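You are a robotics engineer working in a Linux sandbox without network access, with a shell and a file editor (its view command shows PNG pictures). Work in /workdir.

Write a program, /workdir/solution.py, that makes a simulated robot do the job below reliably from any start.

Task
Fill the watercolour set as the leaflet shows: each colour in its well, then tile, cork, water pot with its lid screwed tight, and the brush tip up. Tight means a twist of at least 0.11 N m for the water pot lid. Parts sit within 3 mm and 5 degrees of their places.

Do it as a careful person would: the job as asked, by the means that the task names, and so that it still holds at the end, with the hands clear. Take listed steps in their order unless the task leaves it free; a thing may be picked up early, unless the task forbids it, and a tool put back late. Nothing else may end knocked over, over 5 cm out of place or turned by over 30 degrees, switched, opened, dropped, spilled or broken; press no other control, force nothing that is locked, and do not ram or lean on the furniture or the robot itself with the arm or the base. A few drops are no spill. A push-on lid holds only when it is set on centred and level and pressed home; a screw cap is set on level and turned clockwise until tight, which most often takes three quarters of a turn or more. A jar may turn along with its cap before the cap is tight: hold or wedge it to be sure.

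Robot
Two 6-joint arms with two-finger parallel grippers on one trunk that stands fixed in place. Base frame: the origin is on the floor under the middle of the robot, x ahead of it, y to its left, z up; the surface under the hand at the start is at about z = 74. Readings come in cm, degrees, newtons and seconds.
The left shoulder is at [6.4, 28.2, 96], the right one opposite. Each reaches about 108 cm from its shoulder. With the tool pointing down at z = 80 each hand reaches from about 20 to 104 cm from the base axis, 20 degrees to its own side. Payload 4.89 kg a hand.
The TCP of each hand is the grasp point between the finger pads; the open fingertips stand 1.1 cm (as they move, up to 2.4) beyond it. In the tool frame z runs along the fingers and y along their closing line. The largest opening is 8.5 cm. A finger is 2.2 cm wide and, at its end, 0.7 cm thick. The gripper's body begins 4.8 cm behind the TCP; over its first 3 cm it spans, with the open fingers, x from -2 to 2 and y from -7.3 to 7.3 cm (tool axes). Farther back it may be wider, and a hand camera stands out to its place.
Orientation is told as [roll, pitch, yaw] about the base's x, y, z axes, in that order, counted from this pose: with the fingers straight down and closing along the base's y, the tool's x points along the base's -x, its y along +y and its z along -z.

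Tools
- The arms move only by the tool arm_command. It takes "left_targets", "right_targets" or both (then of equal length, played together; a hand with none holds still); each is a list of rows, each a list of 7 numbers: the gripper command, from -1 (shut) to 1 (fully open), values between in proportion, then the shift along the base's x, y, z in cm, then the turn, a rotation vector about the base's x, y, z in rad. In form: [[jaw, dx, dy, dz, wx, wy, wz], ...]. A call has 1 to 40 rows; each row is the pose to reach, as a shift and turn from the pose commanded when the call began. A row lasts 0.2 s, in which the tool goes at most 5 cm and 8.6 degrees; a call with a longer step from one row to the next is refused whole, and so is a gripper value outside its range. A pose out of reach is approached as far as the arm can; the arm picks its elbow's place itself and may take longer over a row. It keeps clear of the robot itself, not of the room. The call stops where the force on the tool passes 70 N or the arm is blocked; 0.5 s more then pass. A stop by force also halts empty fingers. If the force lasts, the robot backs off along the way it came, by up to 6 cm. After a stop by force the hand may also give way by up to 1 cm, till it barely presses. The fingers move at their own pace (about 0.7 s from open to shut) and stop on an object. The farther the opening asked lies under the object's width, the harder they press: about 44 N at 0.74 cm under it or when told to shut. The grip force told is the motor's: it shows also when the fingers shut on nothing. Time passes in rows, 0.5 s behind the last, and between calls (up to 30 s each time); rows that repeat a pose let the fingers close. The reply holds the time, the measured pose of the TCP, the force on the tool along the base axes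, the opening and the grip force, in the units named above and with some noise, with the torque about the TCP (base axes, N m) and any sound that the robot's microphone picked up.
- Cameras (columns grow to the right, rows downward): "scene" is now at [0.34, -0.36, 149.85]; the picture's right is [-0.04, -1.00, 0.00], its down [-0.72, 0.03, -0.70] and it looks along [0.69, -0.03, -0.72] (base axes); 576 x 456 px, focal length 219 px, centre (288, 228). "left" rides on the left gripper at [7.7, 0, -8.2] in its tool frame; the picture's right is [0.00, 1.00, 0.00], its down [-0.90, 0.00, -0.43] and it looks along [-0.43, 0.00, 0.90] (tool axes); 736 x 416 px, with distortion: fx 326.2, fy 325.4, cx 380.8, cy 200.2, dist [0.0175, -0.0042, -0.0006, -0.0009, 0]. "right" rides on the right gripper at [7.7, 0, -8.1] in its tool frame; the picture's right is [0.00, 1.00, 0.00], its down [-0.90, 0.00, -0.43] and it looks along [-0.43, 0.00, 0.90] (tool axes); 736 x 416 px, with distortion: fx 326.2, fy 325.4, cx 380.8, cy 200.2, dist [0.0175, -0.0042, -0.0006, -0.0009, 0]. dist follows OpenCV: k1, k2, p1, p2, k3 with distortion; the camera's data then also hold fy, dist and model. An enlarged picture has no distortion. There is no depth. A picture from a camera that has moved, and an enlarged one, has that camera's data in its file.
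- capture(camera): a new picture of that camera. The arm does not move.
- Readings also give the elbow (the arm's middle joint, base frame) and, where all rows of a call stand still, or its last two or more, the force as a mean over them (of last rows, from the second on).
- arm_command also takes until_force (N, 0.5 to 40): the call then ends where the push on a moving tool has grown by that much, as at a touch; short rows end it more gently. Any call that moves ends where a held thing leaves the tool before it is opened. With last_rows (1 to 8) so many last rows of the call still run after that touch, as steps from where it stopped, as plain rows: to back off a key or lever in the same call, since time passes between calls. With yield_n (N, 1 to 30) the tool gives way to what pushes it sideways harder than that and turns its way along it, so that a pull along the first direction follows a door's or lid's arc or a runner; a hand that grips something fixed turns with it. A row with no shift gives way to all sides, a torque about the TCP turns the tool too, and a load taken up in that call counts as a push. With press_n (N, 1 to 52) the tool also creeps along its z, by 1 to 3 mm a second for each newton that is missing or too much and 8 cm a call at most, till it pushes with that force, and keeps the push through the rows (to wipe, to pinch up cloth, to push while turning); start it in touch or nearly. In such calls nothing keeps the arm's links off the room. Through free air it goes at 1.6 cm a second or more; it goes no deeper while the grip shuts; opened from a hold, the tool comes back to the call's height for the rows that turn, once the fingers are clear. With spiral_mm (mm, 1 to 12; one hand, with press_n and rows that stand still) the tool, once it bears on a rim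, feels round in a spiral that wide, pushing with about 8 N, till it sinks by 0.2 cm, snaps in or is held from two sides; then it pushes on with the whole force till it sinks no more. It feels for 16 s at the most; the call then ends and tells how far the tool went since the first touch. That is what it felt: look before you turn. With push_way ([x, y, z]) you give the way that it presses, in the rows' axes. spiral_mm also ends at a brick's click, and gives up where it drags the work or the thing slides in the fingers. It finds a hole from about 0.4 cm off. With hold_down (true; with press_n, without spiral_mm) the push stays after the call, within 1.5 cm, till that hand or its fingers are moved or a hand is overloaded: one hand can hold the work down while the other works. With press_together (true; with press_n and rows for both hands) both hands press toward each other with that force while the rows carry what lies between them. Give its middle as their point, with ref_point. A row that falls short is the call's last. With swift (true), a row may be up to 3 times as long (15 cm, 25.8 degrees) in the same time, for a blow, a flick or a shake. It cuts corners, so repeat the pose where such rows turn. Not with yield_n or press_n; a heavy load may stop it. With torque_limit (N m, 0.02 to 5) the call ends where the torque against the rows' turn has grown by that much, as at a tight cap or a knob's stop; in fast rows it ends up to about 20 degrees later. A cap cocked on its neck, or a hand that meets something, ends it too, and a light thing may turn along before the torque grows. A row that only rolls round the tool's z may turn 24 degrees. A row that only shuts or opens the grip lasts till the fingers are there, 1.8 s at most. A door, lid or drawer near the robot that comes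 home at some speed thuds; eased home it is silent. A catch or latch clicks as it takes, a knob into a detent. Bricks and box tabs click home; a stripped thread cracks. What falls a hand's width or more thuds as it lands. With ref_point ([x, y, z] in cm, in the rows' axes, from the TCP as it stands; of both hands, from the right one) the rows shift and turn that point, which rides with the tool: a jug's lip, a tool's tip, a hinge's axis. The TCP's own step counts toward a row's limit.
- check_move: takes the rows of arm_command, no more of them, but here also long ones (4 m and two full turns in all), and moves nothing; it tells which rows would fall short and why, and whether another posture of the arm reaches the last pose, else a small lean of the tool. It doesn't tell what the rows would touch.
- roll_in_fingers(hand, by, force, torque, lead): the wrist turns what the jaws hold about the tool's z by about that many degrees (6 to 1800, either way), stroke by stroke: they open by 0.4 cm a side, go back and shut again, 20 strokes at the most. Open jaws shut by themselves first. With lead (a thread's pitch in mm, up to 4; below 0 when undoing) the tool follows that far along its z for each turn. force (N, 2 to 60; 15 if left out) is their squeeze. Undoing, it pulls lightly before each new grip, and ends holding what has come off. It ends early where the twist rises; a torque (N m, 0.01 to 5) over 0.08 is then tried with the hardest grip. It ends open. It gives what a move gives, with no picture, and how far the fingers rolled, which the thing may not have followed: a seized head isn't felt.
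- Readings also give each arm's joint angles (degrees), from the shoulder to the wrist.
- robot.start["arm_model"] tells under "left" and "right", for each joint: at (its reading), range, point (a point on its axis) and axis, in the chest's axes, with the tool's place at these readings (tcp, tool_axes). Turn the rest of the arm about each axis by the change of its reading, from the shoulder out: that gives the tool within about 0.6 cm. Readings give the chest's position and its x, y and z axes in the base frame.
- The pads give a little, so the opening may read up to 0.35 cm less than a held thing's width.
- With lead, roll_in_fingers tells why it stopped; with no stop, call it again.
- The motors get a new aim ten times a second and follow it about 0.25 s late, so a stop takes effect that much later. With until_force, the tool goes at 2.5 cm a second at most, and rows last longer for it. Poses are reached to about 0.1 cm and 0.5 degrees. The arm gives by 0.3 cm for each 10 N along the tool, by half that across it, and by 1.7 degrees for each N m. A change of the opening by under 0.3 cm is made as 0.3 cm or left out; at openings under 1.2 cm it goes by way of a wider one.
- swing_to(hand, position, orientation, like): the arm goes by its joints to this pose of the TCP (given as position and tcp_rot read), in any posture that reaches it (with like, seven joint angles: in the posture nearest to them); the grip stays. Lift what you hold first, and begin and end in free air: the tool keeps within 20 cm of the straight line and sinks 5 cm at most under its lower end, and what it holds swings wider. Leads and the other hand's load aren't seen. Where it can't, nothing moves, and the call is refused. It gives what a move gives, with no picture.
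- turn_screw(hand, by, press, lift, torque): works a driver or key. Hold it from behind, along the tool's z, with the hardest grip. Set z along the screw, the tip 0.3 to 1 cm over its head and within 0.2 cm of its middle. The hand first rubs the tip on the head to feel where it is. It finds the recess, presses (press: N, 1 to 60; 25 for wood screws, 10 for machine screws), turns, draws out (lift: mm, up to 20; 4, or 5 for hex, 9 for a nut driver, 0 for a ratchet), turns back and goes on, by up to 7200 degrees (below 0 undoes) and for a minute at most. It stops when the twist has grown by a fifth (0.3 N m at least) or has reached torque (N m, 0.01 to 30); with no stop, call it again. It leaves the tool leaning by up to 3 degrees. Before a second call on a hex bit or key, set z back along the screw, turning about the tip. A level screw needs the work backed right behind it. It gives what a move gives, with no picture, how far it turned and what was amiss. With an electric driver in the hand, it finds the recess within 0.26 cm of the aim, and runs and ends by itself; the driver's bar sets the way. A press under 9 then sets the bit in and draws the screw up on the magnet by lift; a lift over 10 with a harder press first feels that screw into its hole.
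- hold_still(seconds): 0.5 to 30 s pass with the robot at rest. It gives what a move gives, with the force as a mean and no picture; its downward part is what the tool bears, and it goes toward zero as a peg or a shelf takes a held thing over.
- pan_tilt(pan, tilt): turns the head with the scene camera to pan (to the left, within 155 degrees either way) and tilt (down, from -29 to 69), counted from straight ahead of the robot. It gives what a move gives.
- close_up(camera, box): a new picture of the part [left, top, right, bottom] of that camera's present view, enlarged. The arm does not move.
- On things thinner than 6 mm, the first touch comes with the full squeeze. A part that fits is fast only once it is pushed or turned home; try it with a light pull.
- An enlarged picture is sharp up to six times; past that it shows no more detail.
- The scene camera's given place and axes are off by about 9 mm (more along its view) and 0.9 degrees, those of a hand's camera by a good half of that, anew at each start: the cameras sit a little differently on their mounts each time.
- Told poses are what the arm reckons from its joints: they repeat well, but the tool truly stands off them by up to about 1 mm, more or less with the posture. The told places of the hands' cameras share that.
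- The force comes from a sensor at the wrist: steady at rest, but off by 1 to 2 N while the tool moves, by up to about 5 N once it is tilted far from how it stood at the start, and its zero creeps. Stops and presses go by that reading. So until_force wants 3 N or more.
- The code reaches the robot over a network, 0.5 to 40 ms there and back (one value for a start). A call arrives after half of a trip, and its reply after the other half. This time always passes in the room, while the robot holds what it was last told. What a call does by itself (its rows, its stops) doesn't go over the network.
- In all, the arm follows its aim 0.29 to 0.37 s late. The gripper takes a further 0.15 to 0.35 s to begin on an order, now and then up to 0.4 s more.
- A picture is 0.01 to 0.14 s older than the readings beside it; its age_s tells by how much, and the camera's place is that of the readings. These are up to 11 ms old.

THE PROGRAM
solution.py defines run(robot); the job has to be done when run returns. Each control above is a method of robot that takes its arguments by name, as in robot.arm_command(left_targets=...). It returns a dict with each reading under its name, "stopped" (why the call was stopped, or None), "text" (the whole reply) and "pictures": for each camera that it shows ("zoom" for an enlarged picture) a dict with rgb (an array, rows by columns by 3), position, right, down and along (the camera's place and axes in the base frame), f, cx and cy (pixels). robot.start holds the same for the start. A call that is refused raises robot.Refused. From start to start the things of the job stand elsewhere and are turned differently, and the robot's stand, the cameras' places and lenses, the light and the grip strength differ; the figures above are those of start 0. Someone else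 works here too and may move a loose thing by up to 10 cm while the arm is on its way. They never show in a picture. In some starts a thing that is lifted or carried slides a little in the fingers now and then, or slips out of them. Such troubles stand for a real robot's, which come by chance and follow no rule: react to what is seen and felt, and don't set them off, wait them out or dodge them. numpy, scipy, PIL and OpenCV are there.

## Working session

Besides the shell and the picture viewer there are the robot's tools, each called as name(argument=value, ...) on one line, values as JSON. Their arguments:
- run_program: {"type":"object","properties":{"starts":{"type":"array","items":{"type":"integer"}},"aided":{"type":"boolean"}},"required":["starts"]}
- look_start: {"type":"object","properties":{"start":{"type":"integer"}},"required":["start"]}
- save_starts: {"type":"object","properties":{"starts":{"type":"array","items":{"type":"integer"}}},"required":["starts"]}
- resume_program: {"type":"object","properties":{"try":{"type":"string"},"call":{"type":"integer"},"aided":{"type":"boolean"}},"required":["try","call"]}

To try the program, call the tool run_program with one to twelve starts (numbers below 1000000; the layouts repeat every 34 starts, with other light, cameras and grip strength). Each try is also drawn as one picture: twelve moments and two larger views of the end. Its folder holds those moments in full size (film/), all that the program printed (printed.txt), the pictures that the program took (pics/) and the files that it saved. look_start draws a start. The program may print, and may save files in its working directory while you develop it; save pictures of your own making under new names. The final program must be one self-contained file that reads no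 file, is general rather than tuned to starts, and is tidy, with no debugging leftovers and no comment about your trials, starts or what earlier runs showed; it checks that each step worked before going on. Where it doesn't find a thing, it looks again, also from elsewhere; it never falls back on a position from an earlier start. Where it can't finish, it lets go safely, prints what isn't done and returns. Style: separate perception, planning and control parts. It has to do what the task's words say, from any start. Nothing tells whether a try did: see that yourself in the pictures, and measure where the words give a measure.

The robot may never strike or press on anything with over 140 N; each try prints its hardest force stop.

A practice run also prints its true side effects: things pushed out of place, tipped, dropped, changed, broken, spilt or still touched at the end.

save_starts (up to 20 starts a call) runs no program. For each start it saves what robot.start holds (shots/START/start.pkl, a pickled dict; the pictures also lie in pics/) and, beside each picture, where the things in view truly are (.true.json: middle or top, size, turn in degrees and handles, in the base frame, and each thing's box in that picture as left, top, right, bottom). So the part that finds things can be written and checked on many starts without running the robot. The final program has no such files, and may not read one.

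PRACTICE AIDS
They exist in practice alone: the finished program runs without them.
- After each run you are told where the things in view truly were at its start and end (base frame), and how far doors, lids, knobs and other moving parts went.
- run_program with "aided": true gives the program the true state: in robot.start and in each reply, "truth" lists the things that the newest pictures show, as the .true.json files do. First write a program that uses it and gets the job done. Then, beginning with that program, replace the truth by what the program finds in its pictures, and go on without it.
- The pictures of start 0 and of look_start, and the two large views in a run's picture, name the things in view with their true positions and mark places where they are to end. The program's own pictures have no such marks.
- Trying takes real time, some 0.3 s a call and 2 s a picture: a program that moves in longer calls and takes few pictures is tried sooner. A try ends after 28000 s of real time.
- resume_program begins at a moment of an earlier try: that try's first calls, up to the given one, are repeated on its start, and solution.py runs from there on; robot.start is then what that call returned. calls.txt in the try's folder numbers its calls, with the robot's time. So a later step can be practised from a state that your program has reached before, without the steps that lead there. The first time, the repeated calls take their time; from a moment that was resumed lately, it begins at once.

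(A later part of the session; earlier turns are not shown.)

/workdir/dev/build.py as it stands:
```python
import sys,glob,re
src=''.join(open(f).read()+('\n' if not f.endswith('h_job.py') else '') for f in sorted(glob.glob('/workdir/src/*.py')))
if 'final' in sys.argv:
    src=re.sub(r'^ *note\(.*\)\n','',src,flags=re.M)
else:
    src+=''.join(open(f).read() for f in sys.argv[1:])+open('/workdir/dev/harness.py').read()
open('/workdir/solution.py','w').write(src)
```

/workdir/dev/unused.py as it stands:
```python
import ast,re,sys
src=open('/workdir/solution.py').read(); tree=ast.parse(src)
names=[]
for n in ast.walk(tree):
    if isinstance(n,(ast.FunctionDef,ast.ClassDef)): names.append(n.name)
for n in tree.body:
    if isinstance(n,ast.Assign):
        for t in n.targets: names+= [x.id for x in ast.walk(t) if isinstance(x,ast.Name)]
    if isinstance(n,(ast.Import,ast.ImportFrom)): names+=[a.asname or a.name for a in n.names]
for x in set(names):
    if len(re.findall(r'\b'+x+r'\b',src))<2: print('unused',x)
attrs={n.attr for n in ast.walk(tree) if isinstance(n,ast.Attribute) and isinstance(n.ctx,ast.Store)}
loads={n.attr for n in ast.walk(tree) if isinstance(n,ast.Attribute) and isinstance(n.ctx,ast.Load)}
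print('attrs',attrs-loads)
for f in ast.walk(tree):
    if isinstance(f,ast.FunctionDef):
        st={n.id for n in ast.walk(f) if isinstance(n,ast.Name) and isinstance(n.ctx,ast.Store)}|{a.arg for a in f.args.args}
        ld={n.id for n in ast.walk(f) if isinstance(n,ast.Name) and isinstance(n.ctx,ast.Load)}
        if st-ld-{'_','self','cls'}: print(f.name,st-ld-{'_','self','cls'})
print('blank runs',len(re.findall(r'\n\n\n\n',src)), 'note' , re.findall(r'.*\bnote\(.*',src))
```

resume_program(try="038_start2011", call=94)

```text
start 2011: the program ran to its end; ended at 339 s after 83 calls; force stops 0; side effects: none; picture: runs/041_start2011/film.png
truly, at the start (base frame, cm): pan holder middle [79.6, -12.0, 76.0], turned -90.0 degrees; yellow paint pan middle [58.0, -38.1, 74.8], turned 83.0 degrees; orange paint pan middle [82.2, 25.2, 75.7], turned -131.0 degrees; red paint pan middle [91.7, -53.4, 75.3], turned 30.0 degrees; pink paint pan middle [61.6, -8.1, 74.8], turned -3.0 degrees; purple paint pan middle [58.1, -29.0, 74.8], turned -174.0 degrees; blue paint pan middle [66.3, 17.3, 74.8], turned -180.0 degrees; teal paint pan middle [80.6, 8.0, 75.7], turned -94.0 degrees; green paint pan middle [71.6, -43.1, 75.7], turned 39.0 degrees; brown paint pan middle [89.2, 20.9, 75.7], turned -9.0 degrees; beige paint pan middle [78.6, -51.7, 75.7], turned -173.0 degrees; grey paint pan middle [84.8, -30.6, 75.7], turned 53.0 degrees; black paint pan middle [74.1, 26.2, 75.7], turned -19.0 degrees; mixing tile middle [92.0, 11.7, 75.7], turned -129.0 degrees; cork dabbing block middle [96.6, 2.5, 76.0], turned -13.0 degrees; square water pot middle [100.5, -48.7, 76.6], turned 169.0 degrees
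truly, at the end (base frame, cm): pan holder middle [79.7, -12.1, 76.0], turned -90.0 degrees; yellow paint pan middle [58.0, -38.1, 74.8], turned 83.0 degrees; orange paint pan middle [82.2, 25.2, 75.7], turned -131.0 degrees; red paint pan middle [91.7, -53.5, 75.3], turned 29.0 degrees; pink paint pan middle [61.6, -8.1, 74.8], turned -3.0 degrees; purple paint pan middle [58.1, -29.0, 74.8], turned -174.0 degrees; blue paint pan middle [66.3, 17.3, 74.8], turned -180.0 degrees; teal paint pan middle [80.6, 8.0, 75.7], turned -94.0 degrees; green paint pan middle [71.6, -43.1, 75.7], turned 39.0 degrees; brown paint pan middle [89.2, 20.9, 75.7], turned -9.0 degrees; beige paint pan middle [78.6, -51.7, 75.7], turned -173.0 degrees; grey paint pan middle [84.8, -30.6, 75.7], turned 53.0 degrees; black paint pan middle [74.1, 26.2, 75.7], turned -18.0 degrees; mixing tile middle [92.0, 11.7, 75.7], turned -129.0 degrees; cork dabbing block middle [96.6, 2.5, 76.0], turned -13.0 degrees; square water pot middle [74.2, -18.7, 78.4], turned 179.0 degrees
The set is filled.
real 111 cpu 11
```

```bash
cd /workdir; cut -c1-150 runs/041_start2011/notes.txt | grep -v "dropped\|  text\|seen\|gone" | head -50
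```

```text
13: find_set 0.89 0.86
42: calibration [0.90 0.84 0.89 0.93 0.89 0.90 0.96 0.91 0.87 0.90 0.89]
42: holder [79.74 -12.18 77.06] 0.10 board [83.12 -12.09 74.86] -0.18
47: inspect lid(74.15,-18.79,80.75 h0 t0) [0.70 0.87] lid(74.15,-18.78,80.59 h1 t2)
47: colours [[8 beige] [8 black]]
47: transfer lid right 0.62 6.08 4.28 <74.2,-18.8,82.4 h-179 z[-0.03, -0.01, -1.0]> None [0.00 0.00 0.00]
49: last look [0.72 0.87 0.96] 0.97 [0.4 -0.1 0.1mm 0.1 -0.0 -0.0d]
51: gripped 4.29 4.28 28.80 [0.1 0.3 -0.1mm 0.0 0.2 0.0d]
55: stroke <74.2,-18.8,82.2 h-22 z[-0.01, -0.0, -1.0]> [0.20 0.10 -0.10] 0.00 0.64
56: stroke <74.1,-18.7,82.1 h-137 z[-0.0, 0.01, -1.0]> [-1.00 -0.90 4.70] 0.03 0.52
57: stroke <74.1,-18.7,82.0 h108 z[0.01, 0.0, -1.0]> [-0.10 2.10 4.30] 0.02 0.43
58: stroke <74.2,-18.7,82.0 h50 z[0.0, -0.0, -1.0]> [-0.40 0.30 3.00] 0.03 0.38
63: stroke <74.2,-18.8,82.2 h-22 z[-0.0, 0.0, -1.0]> [-0.60 0.10 2.50] 0.00 0.65
64: stroke <74.1,-18.7,82.2 h-137 z[0.01, -0.0, -1.0]> [2.20 0.00 4.40] 0.01 0.57
65: stroke <74.2,-18.7,82.0 h108 z[-0.0, -0.0, -1.0]> [-1.40 -1.40 4.30] 0.04 0.46
67: twist 0.13 [-2.90 -1.70 12.60] <74.2,-18.7,82.0 h96 z[-0.0, -0.0, -1.0]> 0.44
68: twist 0.15 [-2.80 -1.50 10.40] <74.2,-18.7,82.0 h95 z[-0.0, -0.0, -1.0]> 0.44
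69: twist 0.16 [-2.80 -1.50 10.80] <74.2,-18.7,82.0 h94 z[-0.0, -0.0, -1.0]> 0.44
70: twist 0.16 [-3.10 -1.20 10.70] <74.2,-18.7,82.0 h93 z[-0.01, -0.0, -1.0]> 0.44
71: twist 0.19 [-2.70 -1.10 10.70] <74.2,-18.7,82.0 h92 z[-0.01, -0.0, -1.0]> 0.44
72: twist 0.19 [-2.10 -0.70 8.60] <74.2,-18.7,82.0 h91 z[-0.01, -0.0, -1.0]> 0.44
72: held twist [0.16 0.19 0.19]
76: lid height 0.93 0.96 0.03
83: PRINT The set is filled.
```

View /workdir/runs/040_start2011/pics/120_zoom.png

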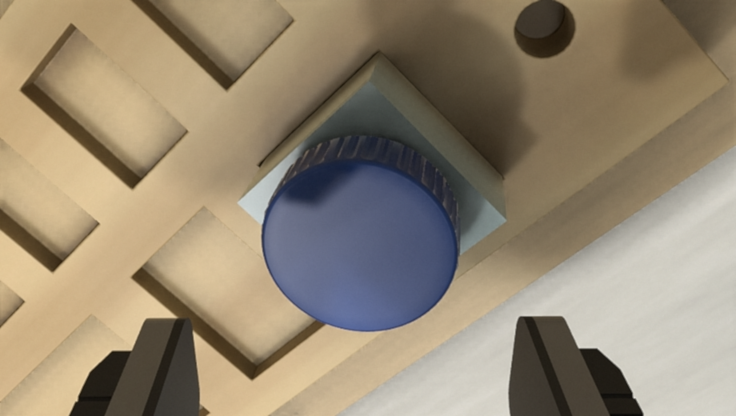

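```bash
cd /workdir; python3 dev/build.py final; python3 dev/unused.py; awk 'length>120' solution.py | wc -l; grep -n "open(\|note(\|pickle\|imread\|imwrite" solution.py | grep -v "note_paint"; python3 -m py_compile solution.py; md5sum solution.py; cp solution.py dev/solution_042.txt; cp -r src src_bak_042; grep -n "def tighten" -A42 solution.py
```

```text
attrs set()
blank runs 0 note []
0
1cadba4a4770d5e7e00bcf41e5f01671  solution.py
2307:    def tighten(self, zero):
2308-        """Turns the lid on a degree at a time and tells whether it comes to bear the twist.
2309-
2310-        The hand presses the holder down meanwhile, as hard as its grip can pass on.
2311-        """
2312-        rig, side, twists = self.rig, self.load.side, [0.0] * 3
2313-        press = float(np.clip(0.35 * rig.readings[side + "_grasp_force"], LID_PRESS, 3 * LID_PRESS))
2314-        for _ in range(18):
2315-            self.turn_lid(1.0, 1.0, press_n=press)
2316-            twists.append(rig.twist(side) - zero)
2317-            if self.tips_over_pot() < 0.2:
2318-                break
2319-            if twists[-1] > 1.9 * LID_TWIST or np.mean(twists[-3:]) > 1.6 * LID_TWIST:
2320-                return True
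2321-        return False
2322-
2323-    def screw_lid(self):
2324-        """Lets the lid settle level on the neck, then turns it clockwise under a light push till it is tight."""
2325-        rig, side, zero = self.rig, self.load.side, None
2326-        for _ in range(24):
2327-            room = LID_STROKE - rig.linkages[side].spin(rig.tool(side))
2328-            if zero is None or room < 20 or self.tips_over_pot() < 0.35:
2329-                self.regrip_lid()
2330-                zero = rig.twist(side)
2331-            else:
2332-                snug = self.turn_lid(min(room - 12, 115), 3.0, press_n=LID_PRESS, torque_limit=0.8 * LID_TWIST)
2333-                if snug and self.tighten(zero):
2334-                    return
2335-            self.check_hold()
2336-        raise Setback("the lid doesn't get tight")
2337-
2338-    def check_lid(self, thing):
2339-        """Looks from the side, with the head camera, whether the lid is all the way down on the pot."""
2340-        place = self.place
2341-        self.park()
2342-        view = self.rig.look_at("scene", HOLDER.body.moved(place.holder).grown(3.0), most=6.0)
2343-        holder = follow_slab(place.filled_holder(), place.holder, view, [thing.shape.body.moved(thing.pose).grown(0.5)])
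2344-        fit, height = fit_on_pot(view, holder.pose @ inverse(place.holder) @ place.seated("pot").pose)
2345-        thing.pose = shifted(place.seat("lid"), height * Z)
2346-        if fit.support < 0.6 or abs(height) > 0.2:
2347-            raise Setback("the lid isn't screwed home")
2348-        thing.seated_as = "lid"
2349-
```

run_program(starts=[4024,4025,4026,4027,4028,4029,4030,4031,4032,4033,4034,4035])

```text
start 4024: the program ran to its end; ended at 770 s after 374 calls; force stops 0; side effects: none; picture: runs/042_start4024/film.png
truly, at the start (base frame, cm): pan holder middle [79.6, -22.0, 76.0], turned -90.0 degrees; yellow paint pan middle [66.2, -59.3, 75.3], turned -104.0 degrees; orange paint pan middle [88.8, 18.5, 75.6], turned -32.0 degrees; red paint pan middle [94.8, -62.3, 75.6], turned -162.0 degrees; pink paint pan middle [60.5, -16.9, 74.8], turned -81.0 degrees; purple paint pan middle [73.6, -55.8, 75.7], turned -83.0 degrees; blue paint pan middle [75.0, 20.2, 75.3], turned -96.0 degrees; teal paint pan middle [95.5, -13.3, 75.7], turned -104.0 degrees; green paint pan middle [66.6, -49.2, 75.4], turned 75.0 degrees; brown paint pan middle [86.8, 8.3, 75.7], turned -86.0 degrees; beige paint pan middle [86.0, -59.3, 75.7], turned 45.0 degrees; grey paint pan middle [83.4, -40.0, 75.7], turned -97.0 degrees; black paint pan middle [70.3, 4.1, 75.7], turned 153.0 degrees; mixing tile middle [96.3, 9.0, 75.7], turned -174.0 degrees; cork dabbing block middle [89.5, 1.4, 76.0], turned 84.0 degrees; square water pot middle [90.0, -51.6, 76.9], turned 169.0 degrees
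truly, at the end (base frame, cm): pan holder middle [79.7, -22.0, 76.0], turned -90.0 degrees; yellow paint pan middle [86.1, -11.0, 77.2], turned -90.0 degrees; orange paint pan middle [86.1, -15.3, 77.2], turned -90.0 degrees; red paint pan middle [86.1, -19.8, 77.2], turned -90.0 degrees; pink paint pan middle [86.1, -24.2, 77.2], turned -90.0 degrees; purple paint pan middle [86.0, -28.6, 77.2], turned -90.0 degrees; blue paint pan middle [86.1, -32.9, 77.2], turned 90.0 degrees; teal paint pan middle [80.5, -11.0, 77.2], turned -90.0 degrees; green paint pan middle [80.5, -15.3, 77.2], turned 90.0 degrees; brown paint pan middle [80.5, -19.7, 77.2], turned -90.0 degrees; beige paint pan middle [80.5, -24.1, 77.2], turned 90.0 degrees; grey paint pan middle [80.5, -28.6, 77.2], turned -90.0 degrees; black paint pan middle [80.4, -33.0, 77.2], turned 90.0 degrees; mixing tile middle [74.1, -13.8, 77.2], turned 90.0 degrees; cork dabbing block middle [74.0, -22.2, 77.5], turned 90.0 degrees; square water pot middle [74.1, -28.6, 78.4], turned 179.0 degrees
The set is filled.

start 4025: the program ran to its end; ended at 800 s after 406 calls; force stops 0; side effects: none; picture: runs/042_start4025/film.png
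truly, at the start (base frame, cm): pan holder middle [79.6, -22.0, 76.0], turned -90.0 degrees; yellow paint pan middle [60.8, -45.6, 74.8], turned 64.0 degrees; orange paint pan middle [80.5, 20.8, 74.8], turned 14.0 degrees; pink paint pan middle [69.9, -1.3, 75.7], turned 40.0 degrees; purple paint pan middle [75.1, -53.6, 75.7], turned -3.0 degrees; blue paint pan middle [72.5, 5.9, 75.7], turned 67.0 degrees; teal paint pan middle [87.8, 1.3, 75.7], turned 179.0 degrees; green paint pan middle [68.8, -49.2, 75.7], turned -144.0 degrees; brown paint pan middle [79.6, -0.3, 75.7], turned 157.0 degrees; beige paint pan middle [88.1, -54.6, 75.7], turned -153.0 degrees; grey paint pan middle [93.9, -32.4, 75.7], turned 176.0 degrees; black paint pan middle [66.7, 10.8, 75.3], turned 0.0 degrees; mixing tile middle [91.0, 12.4, 75.7], turned -39.0 degrees; cork dabbing block middle [94.0, -4.4, 76.0], turned -80.0 degrees; square water pot middle [100.5, -55.5, 76.6], turned 95.0 degrees; pocket brush middle [94.9, -22.7, 76.4], turned 0.0 degrees
truly, at the end (base frame, cm): pan holder middle [79.0, -22.5, 76.0], turned -89.0 degrees; yellow paint pan middle [85.1, -11.4, 77.2], turned 91.0 degrees; orange paint pan middle [85.2, -15.7, 77.2], turned 91.0 degrees; red paint pan middle [85.4, -20.1, 77.2], turned 92.0 degrees; pink paint pan middle [85.5, -24.6, 77.2], turned 92.0 degrees; purple paint pan middle [85.6, -28.9, 77.2], turned 91.0 degrees; blue paint pan middle [85.8, -33.3, 77.2], turned 91.0 degrees; teal paint pan middle [79.6, -11.5, 77.2], turned 91.0 degrees; green paint pan middle [79.7, -15.9, 77.2], turned -89.0 degrees; brown paint pan middle [79.8, -20.3, 77.2], turned 92.0 degrees; beige paint pan middle [79.9, -24.7, 77.2], turned -88.0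 degrees; grey paint pan middle [80.0, -29.1, 77.2], turned 92.0 degrees; black paint pan middle [80.2, -33.5, 77.2], turned -89.0 degrees; mixing tile middle [73.3, -14.4, 77.2], turned -88.0 degrees; cork dabbing block middle [73.4, -22.9, 77.5], turned -88.0 degrees; square water pot middle [73.6, -29.2, 78.4], turned 90.0 degrees
grey: the part doesn't go into its place; looking again
The set is filled.

start 4026: the program ran to its end; ended at 684 s after 358 calls; force stops 0; side effects: none; picture: runs/042_start4026/film.png
truly, at the start (base frame, cm): pan holder middle [69.6, -17.0, 76.0], turned -90.0 degrees; yellow paint pan middle [50.5, -44.4, 74.8], turned 63.0 degrees; orange paint pan middle [80.1, 24.0, 75.4], turned -45.0 degrees; red paint pan middle [69.3, -42.0, 75.7], turned 31.0 degrees; pink paint pan middle [53.2, -17.3, 74.8], turned -101.0 degrees; purple paint pan middle [45.9, -28.6, 74.8], turned -68.0 degrees; blue paint pan middle [57.8, 22.4, 75.7], turned 125.0 degrees; teal paint pan middle [73.6, 5.2, 75.7], turned 160.0 degrees; green paint pan middle [57.9, -43.7, 75.7], turned 0.0 degrees; brown paint pan middle [70.0, 18.4, 75.7], turned 101.0 degrees; beige paint pan middle [66.3, -59.8, 74.8], turned 11.0 degrees; grey paint pan middle [74.6, -35.4, 75.7], turned -160.0 degrees; black paint pan middle [65.8, 9.9, 75.7], turned 159.0 degrees; mixing tile middle [90.1, 10.7, 75.4], turned 104.0 degrees; cork dabbing block middle [81.6, 5.7, 76.0], turned -35.0 degrees; square water pot middle [73.8, -58.5, 76.7], turned 47.0 degrees
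truly, at the end (base frame, cm): pan holder middle [69.6, -16.9, 76.0], turned -90.0 degrees; yellow paint pan middle [76.1, -5.9, 77.2], turned 90.0 degrees; orange paint pan middle [76.1, -10.3, 77.2], turned -90.0 degrees; red paint pan middle [76.1, -14.7, 77.2], turned 90.0 degrees; pink paint pan middle [76.1, -19.1, 77.2], turned -90.0 degrees; purple paint pan middle [76.0, -23.5, 77.2], turned -90.0 degrees; blue paint pan middle [76.0, -27.8, 77.2], turned 90.0 degrees; teal paint pan middle [70.5, -5.9, 77.2], turned 90.0 degrees; green paint pan middle [70.5, -10.2, 77.2], turned 90.0 degrees; brown paint pan middle [70.5, -14.6, 77.2], turned 90.0 degrees; beige paint pan middle [70.4, -19.0, 77.2], turned 90.0 degrees; grey paint pan middle [70.5, -23.4, 77.2], turned -90.0 degrees; black paint pan middle [70.4, -27.9, 77.2], turned 90.0 degrees; mixing tile middle [64.0, -8.6, 77.2], turned 90.0 degrees; cork dabbing block middle [64.0, -17.0, 77.5], turned -90.0 degrees; square water pot middle [64.0, -23.4, 78.4], turned 89.0 degrees
red: the part isn't where it was measured; looking again
The set is filled.

start 4027: the program ran to its end; ended at 680 s after 380 calls; force stops 0; side effects: none; picture: runs/042_start4027/film.png
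truly, at the start (base frame, cm): pan holder middle [59.6, -12.0, 76.0], turned -90.0 degrees; yellow paint pan middle [47.9, -38.0, 75.7], turned 115.0 degrees; orange paint pan middle [61.2, 27.4, 75.7], turned -4.0 degrees; red paint pan middle [59.6, -45.7, 75.7], turned -102.0 degrees; pink paint pan middle [41.2, 10.0, 74.8], turned 79.0 degrees; purple paint pan middle [53.8, -40.0, 75.7], turned 157.0 degrees; blue paint pan middle [47.1, 24.3, 75.5], turned 56.0 degrees; teal paint pan middle [73.7, -0.6, 75.7], turned -85.0 degrees; green paint pan middle [53.0, -49.5, 75.7], turned -47.0 degrees; brown paint pan middle [60.1, 19.6, 75.7], turned 60.0 degrees; beige paint pan middle [63.0, -33.9, 75.7], turned -64.0 degrees; grey paint pan middle [74.1, -27.3, 75.7], turned -23.0 degrees; black paint pan middle [49.0, 17.6, 75.7], turned 145.0 degrees; mixing tile middle [73.8, 21.3, 75.7], turned -24.0 degrees; cork dabbing block middle [60.8, 9.9, 76.0], turned 117.0 degrees; square water pot middle [70.7, -51.3, 76.9], turned 84.0 degrees
truly, at the end (base frame, cm): pan holder middle [59.6, -12.0, 76.0], turned -90.0 degrees; yellow paint pan middle [66.1, -1.0, 77.2], turned 90.0 degrees; orange paint pan middle [66.1, -5.4, 77.2], turned -90.0 degrees; red paint pan middle [66.0, -9.8, 77.2], turned -90.0 degrees; pink paint pan middle [66.0, -14.2, 77.2], turned 90.0 degrees; purple paint pan middle [66.0, -18.6, 77.2], turned 90.0 degrees; blue paint pan middle [66.1, -23.0, 77.2], turned 90.0 degrees; teal paint pan middle [60.4, -1.0, 77.2], turned -90.0 degrees; green paint pan middle [60.4, -5.4, 77.2], turned -90.0 degrees; brown paint pan middle [60.4, -9.8, 77.2], turned 90.0 degrees; beige paint pan middle [60.4, -14.2, 77.2], turned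 -90.0 degrees; grey paint pan middle [60.4, -18.6, 77.2], turned -90.0 degrees; black paint pan middle [60.4, -23.0, 77.2], turned 90.0 degrees; mixing tile middle [54.1, -3.7, 77.2], turned -90.0 degrees; cork dabbing block middle [54.0, -12.2, 77.5], turned 90.0 degrees; square water pot middle [54.0, -18.6, 78.4], turned 89.0 degrees
green: the hand didn't arrive (stopped in row 5 (right hand): the held thing left the tool; the commanded pose is now the measured one); looking again
The set is filled.

start 4028: the program ran to its end; ended at 685 s after 379 calls; force stops 0; side effects: none; picture: runs/042_start4028/film.png
truly, at the start (base frame, cm): pan holder middle [59.6, -12.0, 76.0], turned -90.0 degrees; yellow paint pan middle [50.4, -37.1, 75.7], turned -66.0 degrees; orange paint pan middle [77.0, 26.5, 75.7], turned -95.0 degrees; red paint pan middle [75.4, -44.0, 75.7], turned -154.0 degrees; pink paint pan middle [43.4, -2.8, 74.8], turned -32.0 degrees; purple paint pan middle [51.4, -45.3, 75.7], turned 53.0 degrees; blue paint pan middle [47.9, 13.1, 75.7], turned 135.0 degrees; teal paint pan middle [75.3, 8.3, 75.7], turned -166.0 degrees; green paint pan middle [43.8, -26.6, 74.8], turned 169.0 degrees; brown paint pan middle [66.0, 21.6, 75.7], turned 1.0 degrees; beige paint pan middle [62.0, -42.6, 75.7], turned -3.0 degrees; grey paint pan middle [73.7, -27.0, 75.7], turned 24.0 degrees; black paint pan middle [46.5, 21.8, 75.3], turned -86.0 degrees; mixing tile middle [76.7, 18.8, 75.7], turned -41.0 degrees; cork dabbing block middle [73.8, 0.5, 76.0], turned 109.0 degrees; square water pot middle [78.2, -37.6, 76.9], turned -6.0 degrees
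truly, at the end (base frame, cm): pan holder middle [59.7, -12.0, 76.0], turned -90.0 degrees; yellow paint pan middle [66.1, -1.0, 77.2], turned -90.0 degrees; orange paint pan middle [66.1, -5.4, 77.2], turned -90.0 degrees; red paint pan middle [66.2, -9.8, 77.2], turned -90.0 degrees; pink paint pan middle [66.1, -14.2, 77.2], turned -90.0 degrees; purple paint pan middle [66.2, -18.6, 77.2], turned 90.0 degrees; blue paint pan middle [66.1, -23.0, 77.2], turned 90.0 degrees; teal paint pan middle [60.5, -1.0, 77.2], turned 90.0 degrees; green paint pan middle [60.5, -5.4, 77.2], turned 90.0 degrees; brown paint pan middle [60.5, -9.8, 77.2], turned -90.0 degrees; beige paint pan middle [60.5, -14.2, 77.2], turned 91.0 degrees; grey paint pan middle [60.6, -18.6, 77.2], turned 90.0 degrees; black paint pan middle [60.5, -23.0, 77.2], turned -90.0 degrees; mixing tile middle [54.2, -3.8, 77.2], turned -90.0 degrees; cork dabbing block middle [54.1, -12.2, 77.5], turned 90.0 degrees; square water pot middle [54.2, -18.6, 78.4], turned -1.0 degrees
blue: the hand didn't arrive (stopped in row 18 (right hand): the held thing left the tool; the commanded pose is now the measured one); looking again
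pink: the part isn't where it was measured; looking again
The set is filled.

start 4029: the program ran to its end; ended at 649 s after 341 calls; force stops 0; side effects: none; picture: runs/042_start4029/film.png
truly, at the start (base frame, cm): pan holder middle [59.6, -12.0, 76.0], turned -90.0 degrees; yellow paint pan middle [53.5, -32.8, 75.7], turned 46.0 degrees; orange paint pan middle [66.2, 22.1, 75.7], turned 5.0 degrees; red paint pan middle [80.0, -37.0, 75.3], turned 123.0 degrees; pink paint pan middle [51.9, 10.1, 75.7], turned -6.0 degrees; purple paint pan middle [42.5, -37.9, 74.8], turned 88.0 degrees; blue paint pan middle [58.7, 12.4, 75.7], turned -104.0 degrees; teal paint pan middle [75.0, -0.3, 75.7], turned 151.0 degrees; green paint pan middle [37.4, -24.6, 74.8], turned -66.0 degrees; brown paint pan middle [78.4, 16.0, 75.7], turned -60.0 degrees; beige paint pan middle [59.0, -54.5, 74.8], turned -107.0 degrees; grey paint pan middle [73.0, -22.7, 75.7], turned 136.0 degrees; black paint pan middle [49.0, 23.2, 75.7], turned 89.0 degrees; mixing tile middle [70.8, 29.4, 75.4], turned -174.0 degrees; cork dabbing block middle [69.1, 7.7, 76.0], turned 44.0 degrees; square water pot middle [69.2, -51.1, 76.9], turned 115.0 degrees
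truly, at the end (base frame, cm): pan holder middle [59.7, -12.0, 76.0], turned -90.0 degrees; yellow paint pan middle [66.0, -1.0, 77.2], turned 90.0 degrees; orange paint pan middle [66.0, -5.3, 77.2], turned -90.0 degrees; red paint pan middle [66.1, -9.8, 77.2], turned 90.0 degrees; pink paint pan middle [66.1, -14.2, 77.2], turned -90.0 degrees; purple paint pan middle [66.1, -18.6, 77.2], turned 90.0 degrees; blue paint pan middle [66.1, -23.0, 77.2], turned -90.0 degrees; teal paint pan middle [60.4, -1.0, 77.2], turned 90.0 degrees; green paint pan middle [60.4, -5.4, 77.2], turned -90.0 degrees; brown paint pan middle [60.4, -9.8, 77.2], turned -90.0 degrees; beige paint pan middle [60.5, -14.2, 77.2], turned -90.0 degrees; grey paint pan middle [60.4, -18.6, 77.2], turned 90.0 degrees; black paint pan middle [60.4, -23.0, 77.2], turned 90.0 degrees; mixing tile middle [54.1, -3.7, 77.2], turned 90.0 degrees; cork dabbing block middle [54.0, -12.2, 77.5], turned 90.0 degrees; square water pot middle [54.1, -18.6, 78.4], turned 89.0 degrees
The set is filled.

start 4030: the program ran to its end; ended at 693 s after 368 calls; force stops 0; side effects: none; picture: runs/042_start4030/film.png
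truly, at the start (base frame, cm): pan holder middle [69.6, -17.0, 76.0], turned -90.0 degrees; yellow paint pan middle [46.8, -50.6, 74.8], turned 44.0 degrees; orange paint pan middle [72.9, 17.4, 75.7], turned -144.0 degrees; red paint pan middle [77.6, -59.5, 74.8], turned 64.0 degrees; pink paint pan middle [52.2, 5.2, 74.8], turned 40.0 degrees; purple paint pan middle [49.8, -36.3, 74.8], turned -140.0 degrees; blue paint pan middle [56.5, 17.7, 75.4], turned -69.0 degrees; teal paint pan middle [85.1, -8.2, 75.7], turned -159.0 degrees; green paint pan middle [50.1, -29.8, 74.8], turned 76.0 degrees; brown paint pan middle [70.6, 10.5, 75.7], turned -82.0 degrees; beige paint pan middle [84.7, -44.6, 75.7], turned -95.0 degrees; grey paint pan middle [85.2, -32.4, 75.7], turned -37.0 degrees; black paint pan middle [64.6, 13.2, 75.7], turned 170.0 degrees; mixing tile middle [89.9, 14.2, 75.4], turned -95.0 degrees; cork dabbing block middle [85.2, -1.5, 76.0], turned -108.0 degrees; square water pot middle [88.1, -51.8, 76.9], turned -103.0 degrees
truly, at the end (base frame, cm): pan holder middle [69.6, -17.0, 76.0], turned -90.0 degrees; yellow paint pan middle [76.1, -6.0, 77.2], turned 90.0 degrees; orange paint pan middle [76.0, -10.4, 77.2], turned -90.0 degrees; red paint pan middle [76.0, -14.7, 77.2], turned 91.0 degrees; pink paint pan middle [76.1, -19.1, 77.2], turned 90.0 degrees; purple paint pan middle [76.0, -23.5, 77.2], turned -90.0 degrees; blue paint pan middle [76.1, -27.9, 77.2], turned -90.0 degrees; teal paint pan middle [70.5, -5.9, 77.2], turned -90.0 degrees; green paint pan middle [70.5, -10.4, 77.2], turned 90.0 degrees; brown paint pan middle [70.4, -14.8, 77.2], turned -90.0 degrees; beige paint pan middle [70.4, -19.1, 77.2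], turned -90.0 degrees; grey paint pan middle [70.5, -23.6, 77.2], turned -90.0 degrees; black paint pan middle [70.4, -28.0, 77.2], turned 90.0 degrees; mixing tile middle [64.0, -8.7, 77.2], turned 90.0 degrees; cork dabbing block middle [64.0, -17.2, 77.5], turned -90.0 degrees; square water pot middle [64.0, -23.6, 78.4], turned -91.0 degrees
red: the part isn't where it was measured; looking again
The set is filled.

start 4031: the program ran to its end; ended at 705 s after 368 calls; force stops 0; side effects: none; picture: runs/042_start4031/film.png
truly, at the start (base frame, cm): pan holder middle [74.6, -12.0, 76.0], turned -90.0 degrees; yellow paint pan middle [48.3, -34.6, 74.8], turned 0.0 degrees; orange paint pan middle [80.2, 27.8, 75.7], turned 125.0 degrees; red paint pan middle [83.4, -35.0, 75.7], turned 168.0 degrees; pink paint pan middle [59.5, 6.2, 74.8], turned -160.0 degrees; purple paint pan middle [69.7, -36.3, 75.7], turned 112.0 degrees; blue paint pan middle [46.9, 15.3, 74.8], turned 69.0 degrees; teal paint pan middle [80.3, 6.5, 75.7], turned -141.0 degrees; green paint pan middle [60.7, -34.1, 75.3], turned 67.0 degrees; brown paint pan middle [69.4, 30.3, 74.8], turned -77.0 degrees; beige paint pan middle [79.8, -44.9, 75.7], turned 42.0 degrees; grey paint pan middle [75.6, -32.0, 75.7], turned -91.0 degrees; black paint pan middle [62.0, 13.4, 75.5], turned 45.0 degrees; mixing tile middle [95.1, 20.4, 75.5], turned 143.0 degrees; cork dabbing block middle [89.2, -24.1, 76.0], turned -99.0 degrees; square water pot middle [89.5, -49.2, 76.9], turned 164.0 degrees
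truly, at the end (base frame, cm): pan holder middle [74.7, -12.0, 76.0], turned -90.0 degrees; yellow paint pan middle [81.1, -1.0, 77.2], turned 90.0 degrees; orange paint pan middle [81.1, -5.4, 77.2], turned 90.0 degrees; red paint pan middle [81.1, -9.8, 77.2], turned 90.0 degrees; pink paint pan middle [81.1, -14.1, 77.2], turned -90.0 degrees; purple paint pan middle [81.1, -18.6, 77.2], turned 90.0 degrees; blue paint pan middle [81.2, -22.9, 77.2], turned 90.0 degrees; teal paint pan middle [75.5, -0.9, 77.2], turned -90.0 degrees; green paint pan middle [75.5, -5.4, 77.2], turned 90.0 degrees; brown paint pan middle [75.5, -9.8, 77.2], turned -90.0 degrees; beige paint pan middle [75.5, -14.1, 77.2], turned 90.0 degrees; grey paint pan middle [75.5, -18.5, 77.2], turned -90.0 degrees; black paint pan middle [75.5, -23.0, 77.2], turned 90.0 degrees; mixing tile middle [69.1, -3.8, 77.2], turned 90.0 degrees; cork dabbing block middle [69.1, -12.1, 77.5], turned -90.0 degrees; square water pot middle [69.1, -18.6, 78.4], turned 179.0 degrees
green: the hand didn't arrive (stopped in row 12 (right hand): the held thing left the tool; the commanded pose is now the measured one); looking again
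The set is filled.

start 4032: the program ran to its end; ended at 725 s after 360 calls; force stops 0; side effects: none; picture: runs/042_start4032/film.png
truly, at the start (base frame, cm): pan holder middle [79.7, -18.8, 76.0], turned 91.0 degrees; yellow paint pan middle [65.8, -25.0, 75.3], turned 43.0 degrees; orange paint pan middle [90.8, 29.1, 75.2], turned -94.0 degrees; red paint pan middle [80.9, -53.1, 75.3], turned -178.0 degrees; pink paint pan middle [54.0, -7.9, 74.8], turned 157.0 degrees; purple paint pan middle [73.3, -37.0, 75.7], turned 67.0 degrees; blue paint pan middle [71.7, 19.4, 75.7], turned 152.0 degrees; teal paint pan middle [80.2, 9.2, 75.7], turned 121.0 degrees; green paint pan middle [62.5, -32.5, 74.8], turned 175.0 degrees; brown paint pan middle [81.1, 18.2, 75.7], turned 74.0 degrees; beige paint pan middle [67.6, -54.4, 74.8], turned 94.0 degrees; grey paint pan middle [93.7, -22.4, 75.7], turned -72.0 degrees; black paint pan middle [56.1, 18.5, 74.8], turned -137.0 degrees; mixing tile middle [98.0, 16.7, 75.7], turned -141.0 degrees; cork dabbing block middle [93.2, 1.5, 76.0], turned -16.0 degrees; square water pot middle [89.1, -38.1, 76.9], turned 14.0 degrees
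truly, at the end (base frame, cm): pan holder middle [79.7, -18.8, 76.0], turned 91.0 degrees; yellow paint pan middle [73.5, -29.9, 77.2], turned 91.0 degrees; orange paint pan middle [73.5, -25.5, 77.2], turned 91.0 degrees; red paint pan middle [73.3, -21.1, 77.2], turned -89.0 degrees; pink paint pan middle [73.3, -16.7, 77.2], turned 91.0 degrees; purple paint pan middle [73.2, -12.3, 77.2], turned 92.0 degrees; blue paint pan middle [73.1, -7.9, 77.2], turned 91.0 degrees; teal paint pan middle [79.1, -29.8, 77.2], turned 91.0 degrees; green paint pan middle [79.0, -25.4, 77.2], turned 91.0 degrees; brown paint pan middle [78.9, -21.0, 77.2], turned 91.0 degrees; beige paint pan middle [78.8, -16.6, 77.2], turned 91.0 degrees; grey paint pan middle [78.8, -12.2, 77.2], turned -89.0 degrees; black paint pan middle [78.7, -7.8, 77.2], turned -89.0 degrees; mixing tile middle [85.4, -26.8, 77.2], turned -89.0 degrees; cork dabbing block middle [85.2, -18.4, 77.5], turned -89.0 degrees; square water pot middle [85.2, -12.1, 78.4], turned 0.0 degrees
The set is filled.

start 4033: the program ran to its end; ended at 677 s after 340 calls; force stops 0; side effects: none; picture: runs/042_start4033/film.png
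truly, at the start (base frame, cm): pan holder middle [69.6, -22.0, 76.0], turned -90.0 degrees; yellow paint pan middle [52.2, -40.5, 74.8], turned -53.0 degrees; orange paint pan middle [70.6, 13.0, 75.7], turned -82.0 degrees; red paint pan middle [57.1, -64.1, 74.8], turned 45.0 degrees; pink paint pan middle [57.7, 0.1, 75.7], turned -158.0 degrees; purple paint pan middle [59.5, -41.5, 75.7], turned -45.0 degrees; blue paint pan middle [63.3, 19.1, 75.4], turned -62.0 degrees; teal paint pan middle [85.2, -5.8, 75.7], turned 92.0 degrees; green paint pan middle [48.2, -53.0, 74.8], turned -25.0 degrees; brown paint pan middle [74.4, 20.4, 74.8], turned 101.0 degrees; beige paint pan middle [77.0, -52.5, 75.7], turned -9.0 degrees; grey paint pan middle [84.0, -34.4, 75.7], turned 65.0 degrees; black paint pan middle [56.2, 12.8, 75.3], turned -43.0 degrees; mixing tile middle [82.5, 14.9, 75.7], turned -94.0 degrees; cork dabbing block middle [79.3, 0.0, 76.0], turned 77.0 degrees; square water pot middle [89.9, -48.1, 76.7], turned -24.0 degrees
truly, at the end (base frame, cm): pan holder middle [69.6, -22.0, 76.0], turned -90.0 degrees; yellow paint pan middle [76.0, -11.0, 77.2], turned -90.0 degrees; orange paint pan middle [76.0, -15.4, 77.2], turned -90.0 degrees; red paint pan middle [76.0, -19.7, 77.2], turned 90.0 degrees; pink paint pan middle [76.0, -24.2, 77.2], turned 90.0 degrees; purple paint pan middle [76.0, -28.6, 77.2], turned -90.0 degrees; blue paint pan middle [76.0, -32.9, 77.2], turned -90.0 degrees; teal paint pan middle [70.4, -11.0, 77.2], turned 90.0 degrees; green paint pan middle [70.4, -15.3, 77.2], turned 90.0 degrees; brown paint pan middle [70.4, -19.8, 77.2], turned 90.0 degrees; beige paint pan middle [70.4, -24.2, 77.2], turned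 90.0 degrees; grey paint pan middle [70.4, -28.6, 77.2], turned 90.0 degrees; black paint pan middle [70.4, -33.0, 77.2], turned -90.0 degrees; mixing tile middle [64.0, -13.8, 77.2], turned -90.0 degrees; cork dabbing block middle [63.9, -22.2, 77.5], turned 90.0 degrees; square water pot middle [64.0, -28.6, 78.4], turned -91.0 degrees
The set is filled.

start 4034: the program ran to its end; ended at 643 s after 334 calls; force stops 0; side effects: none; picture: runs/042_start4034/film.png
truly, at the start (base frame, cm): pan holder middle [69.6, -17.0, 76.0], turned -90.0 degrees; yellow paint pan middle [53.0, -38.9, 74.8], turned -33.0 degrees; orange paint pan middle [68.6, 24.6, 75.3], turned -55.0 degrees; red paint pan middle [70.5, -51.1, 75.7], turned 21.0 degrees; pink paint pan middle [56.4, -19.0, 75.3], turned 155.0 degrees; purple paint pan middle [50.1, -47.9, 74.8], turned -152.0 degrees; blue paint pan middle [56.2, 13.0, 75.3], turned 114.0 degrees; teal paint pan middle [75.7, 2.9, 75.7], turned -159.0 degrees; green paint pan middle [56.5, -47.2, 75.4], turned -60.0 degrees; brown paint pan middle [79.2, 24.7, 75.3], turned -32.0 degrees; beige paint pan middle [78.8, -40.1, 75.7], turned -126.0 degrees; grey paint pan middle [70.7, -35.3, 75.7], turned -107.0 degrees; black paint pan middle [58.7, 20.8, 75.7], turned -131.0 degrees; mixing tile middle [85.7, 14.1, 75.7], turned 8.0 degrees; cork dabbing block middle [85.2, 4.2, 76.0], turned 12.0 degrees; square water pot middle [82.2, -56.4, 76.9], turned -12.0 degrees
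truly, at the end (base frame, cm): pan holder middle [69.7, -17.0, 76.0], turned -90.0 degrees; yellow paint pan middle [76.1, -6.0, 77.2], turned -90.0 degrees; orange paint pan middle [76.1, -10.4, 77.2], turned -90.0 degrees; red paint pan middle [76.1, -14.8, 77.2], turned 90.0 degrees; pink paint pan middle [76.1, -19.1, 77.2], turned 90.0 degrees; purple paint pan middle [76.1, -23.6, 77.2], turned -90.0 degrees; blue paint pan middle [76.1, -28.0, 77.2], turned 90.0 degrees; teal paint pan middle [70.4, -5.9, 77.2], turned 90.0 degrees; green paint pan middle [70.5, -10.4, 77.2], turned -90.0 degrees; brown paint pan middle [70.4, -14.8, 77.2], turned -90.0 degrees; beige paint pan middle [70.5, -19.2, 77.2], turned -91.0 degrees; grey paint pan middle [70.5, -23.5, 77.2], turned -90.0 degrees; black paint pan middle [70.5, -28.0, 77.2], turned -90.0 degrees; mixing tile middle [64.0, -8.8, 77.2], turned -90.0 degrees; cork dabbing block middle [64.0, -17.2, 77.5], turned 91.0 degrees; square water pot middle [64.1, -23.6, 78.4], turned -1.0 degrees
The set is filled.

start 4035: the program ran to its end; ended at 697 s after 353 calls; force stops 0; side effects: none; picture: runs/042_start4035/film.png
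truly, at the start (base frame, cm): pan holder middle [69.6, -12.0, 76.0], turned -90.0 degrees; yellow paint pan middle [59.8, -38.5, 75.7], turned 39.0 degrees; orange paint pan middle [89.8, 15.4, 75.2], turned 0.0 degrees; red paint pan middle [74.0, -54.9, 74.8], turned 46.0 degrees; pink paint pan middle [59.4, 7.6, 75.7], turned -168.0 degrees; purple paint pan middle [62.3, -45.3, 75.7], turned -148.0 degrees; blue paint pan middle [62.0, 15.6, 75.7], turned -52.0 degrees; teal paint pan middle [74.1, 6.2, 75.7], turned -93.0 degrees; green paint pan middle [51.8, -30.7, 74.8], turned 138.0 degrees; brown paint pan middle [83.4, 15.1, 75.7], turned -2.0 degrees; beige paint pan middle [83.6, -40.0, 75.7], turned -9.0 degrees; grey paint pan middle [83.8, -33.3, 75.7], turned 3.0 degrees; black paint pan middle [56.8, 29.3, 75.3], turned -145.0 degrees; mixing tile middle [80.5, 29.6, 75.4], turned -28.0 degrees; cork dabbing block middle [85.6, -0.1, 76.0], turned -158.0 degrees; square water pot middle [77.1, -33.5, 76.9], turned 97.0 degrees
truly, at the end (base frame, cm): pan holder middle [69.6, -12.0, 76.0], turned -90.0 degrees; yellow paint pan middle [75.9, -1.0, 77.2], turned 90.0 degrees; orange paint pan middle [76.0, -5.4, 77.2], turned -90.0 degrees; red paint pan middle [76.0, -9.8, 77.2], turned 90.0 degrees; pink paint pan middle [76.0, -14.2, 77.2], turned 90.0 degrees; purple paint pan middle [75.9, -18.6, 77.2], turned -91.0 degrees; blue paint pan middle [76.0, -23.0, 77.2], turned -90.0 degrees; teal paint pan middle [70.3, -1.0, 77.2], turned -90.0 degrees; green paint pan middle [70.3, -5.3, 77.2], turned 90.0 degrees; brown paint pan middle [70.4, -9.8, 77.2], turned 90.0 degrees; beige paint pan middle [70.3, -14.2, 77.2], turned -90.0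 degrees; grey paint pan middle [70.3, -18.5, 77.2], turned 90.0 degrees; black paint pan middle [70.3, -23.0, 77.2], turned 90.0 degrees; mixing tile middle [64.0, -3.8, 77.2], turned -90.0 degrees; cork dabbing block middle [64.0, -12.2, 77.5], turned -90.0 degrees; square water pot middle [63.9, -18.6, 78.4], turned 89.0 degrees
The set is filled.
```

```bash
cd /workdir; python3 dev/lidh.py 042; python3 dev/ends.py 042
```

```text
042 4024:+0.7mm(0.98) 4025:+0.5mm(0.96) 4026:+0.3mm(0.98) 4027:+0.6mm(0.94) 4028:+0.4mm(0.96) 4029:+0.4mm(0.98) 4030:+0.6mm(0.95) 4031:+0.6mm(0.98) 4032:+0.3mm(0.96) 4033:+0.2mm(0.98) 4034:+0.5mm(0.98) 4035:+0.6mm(0.98)
```

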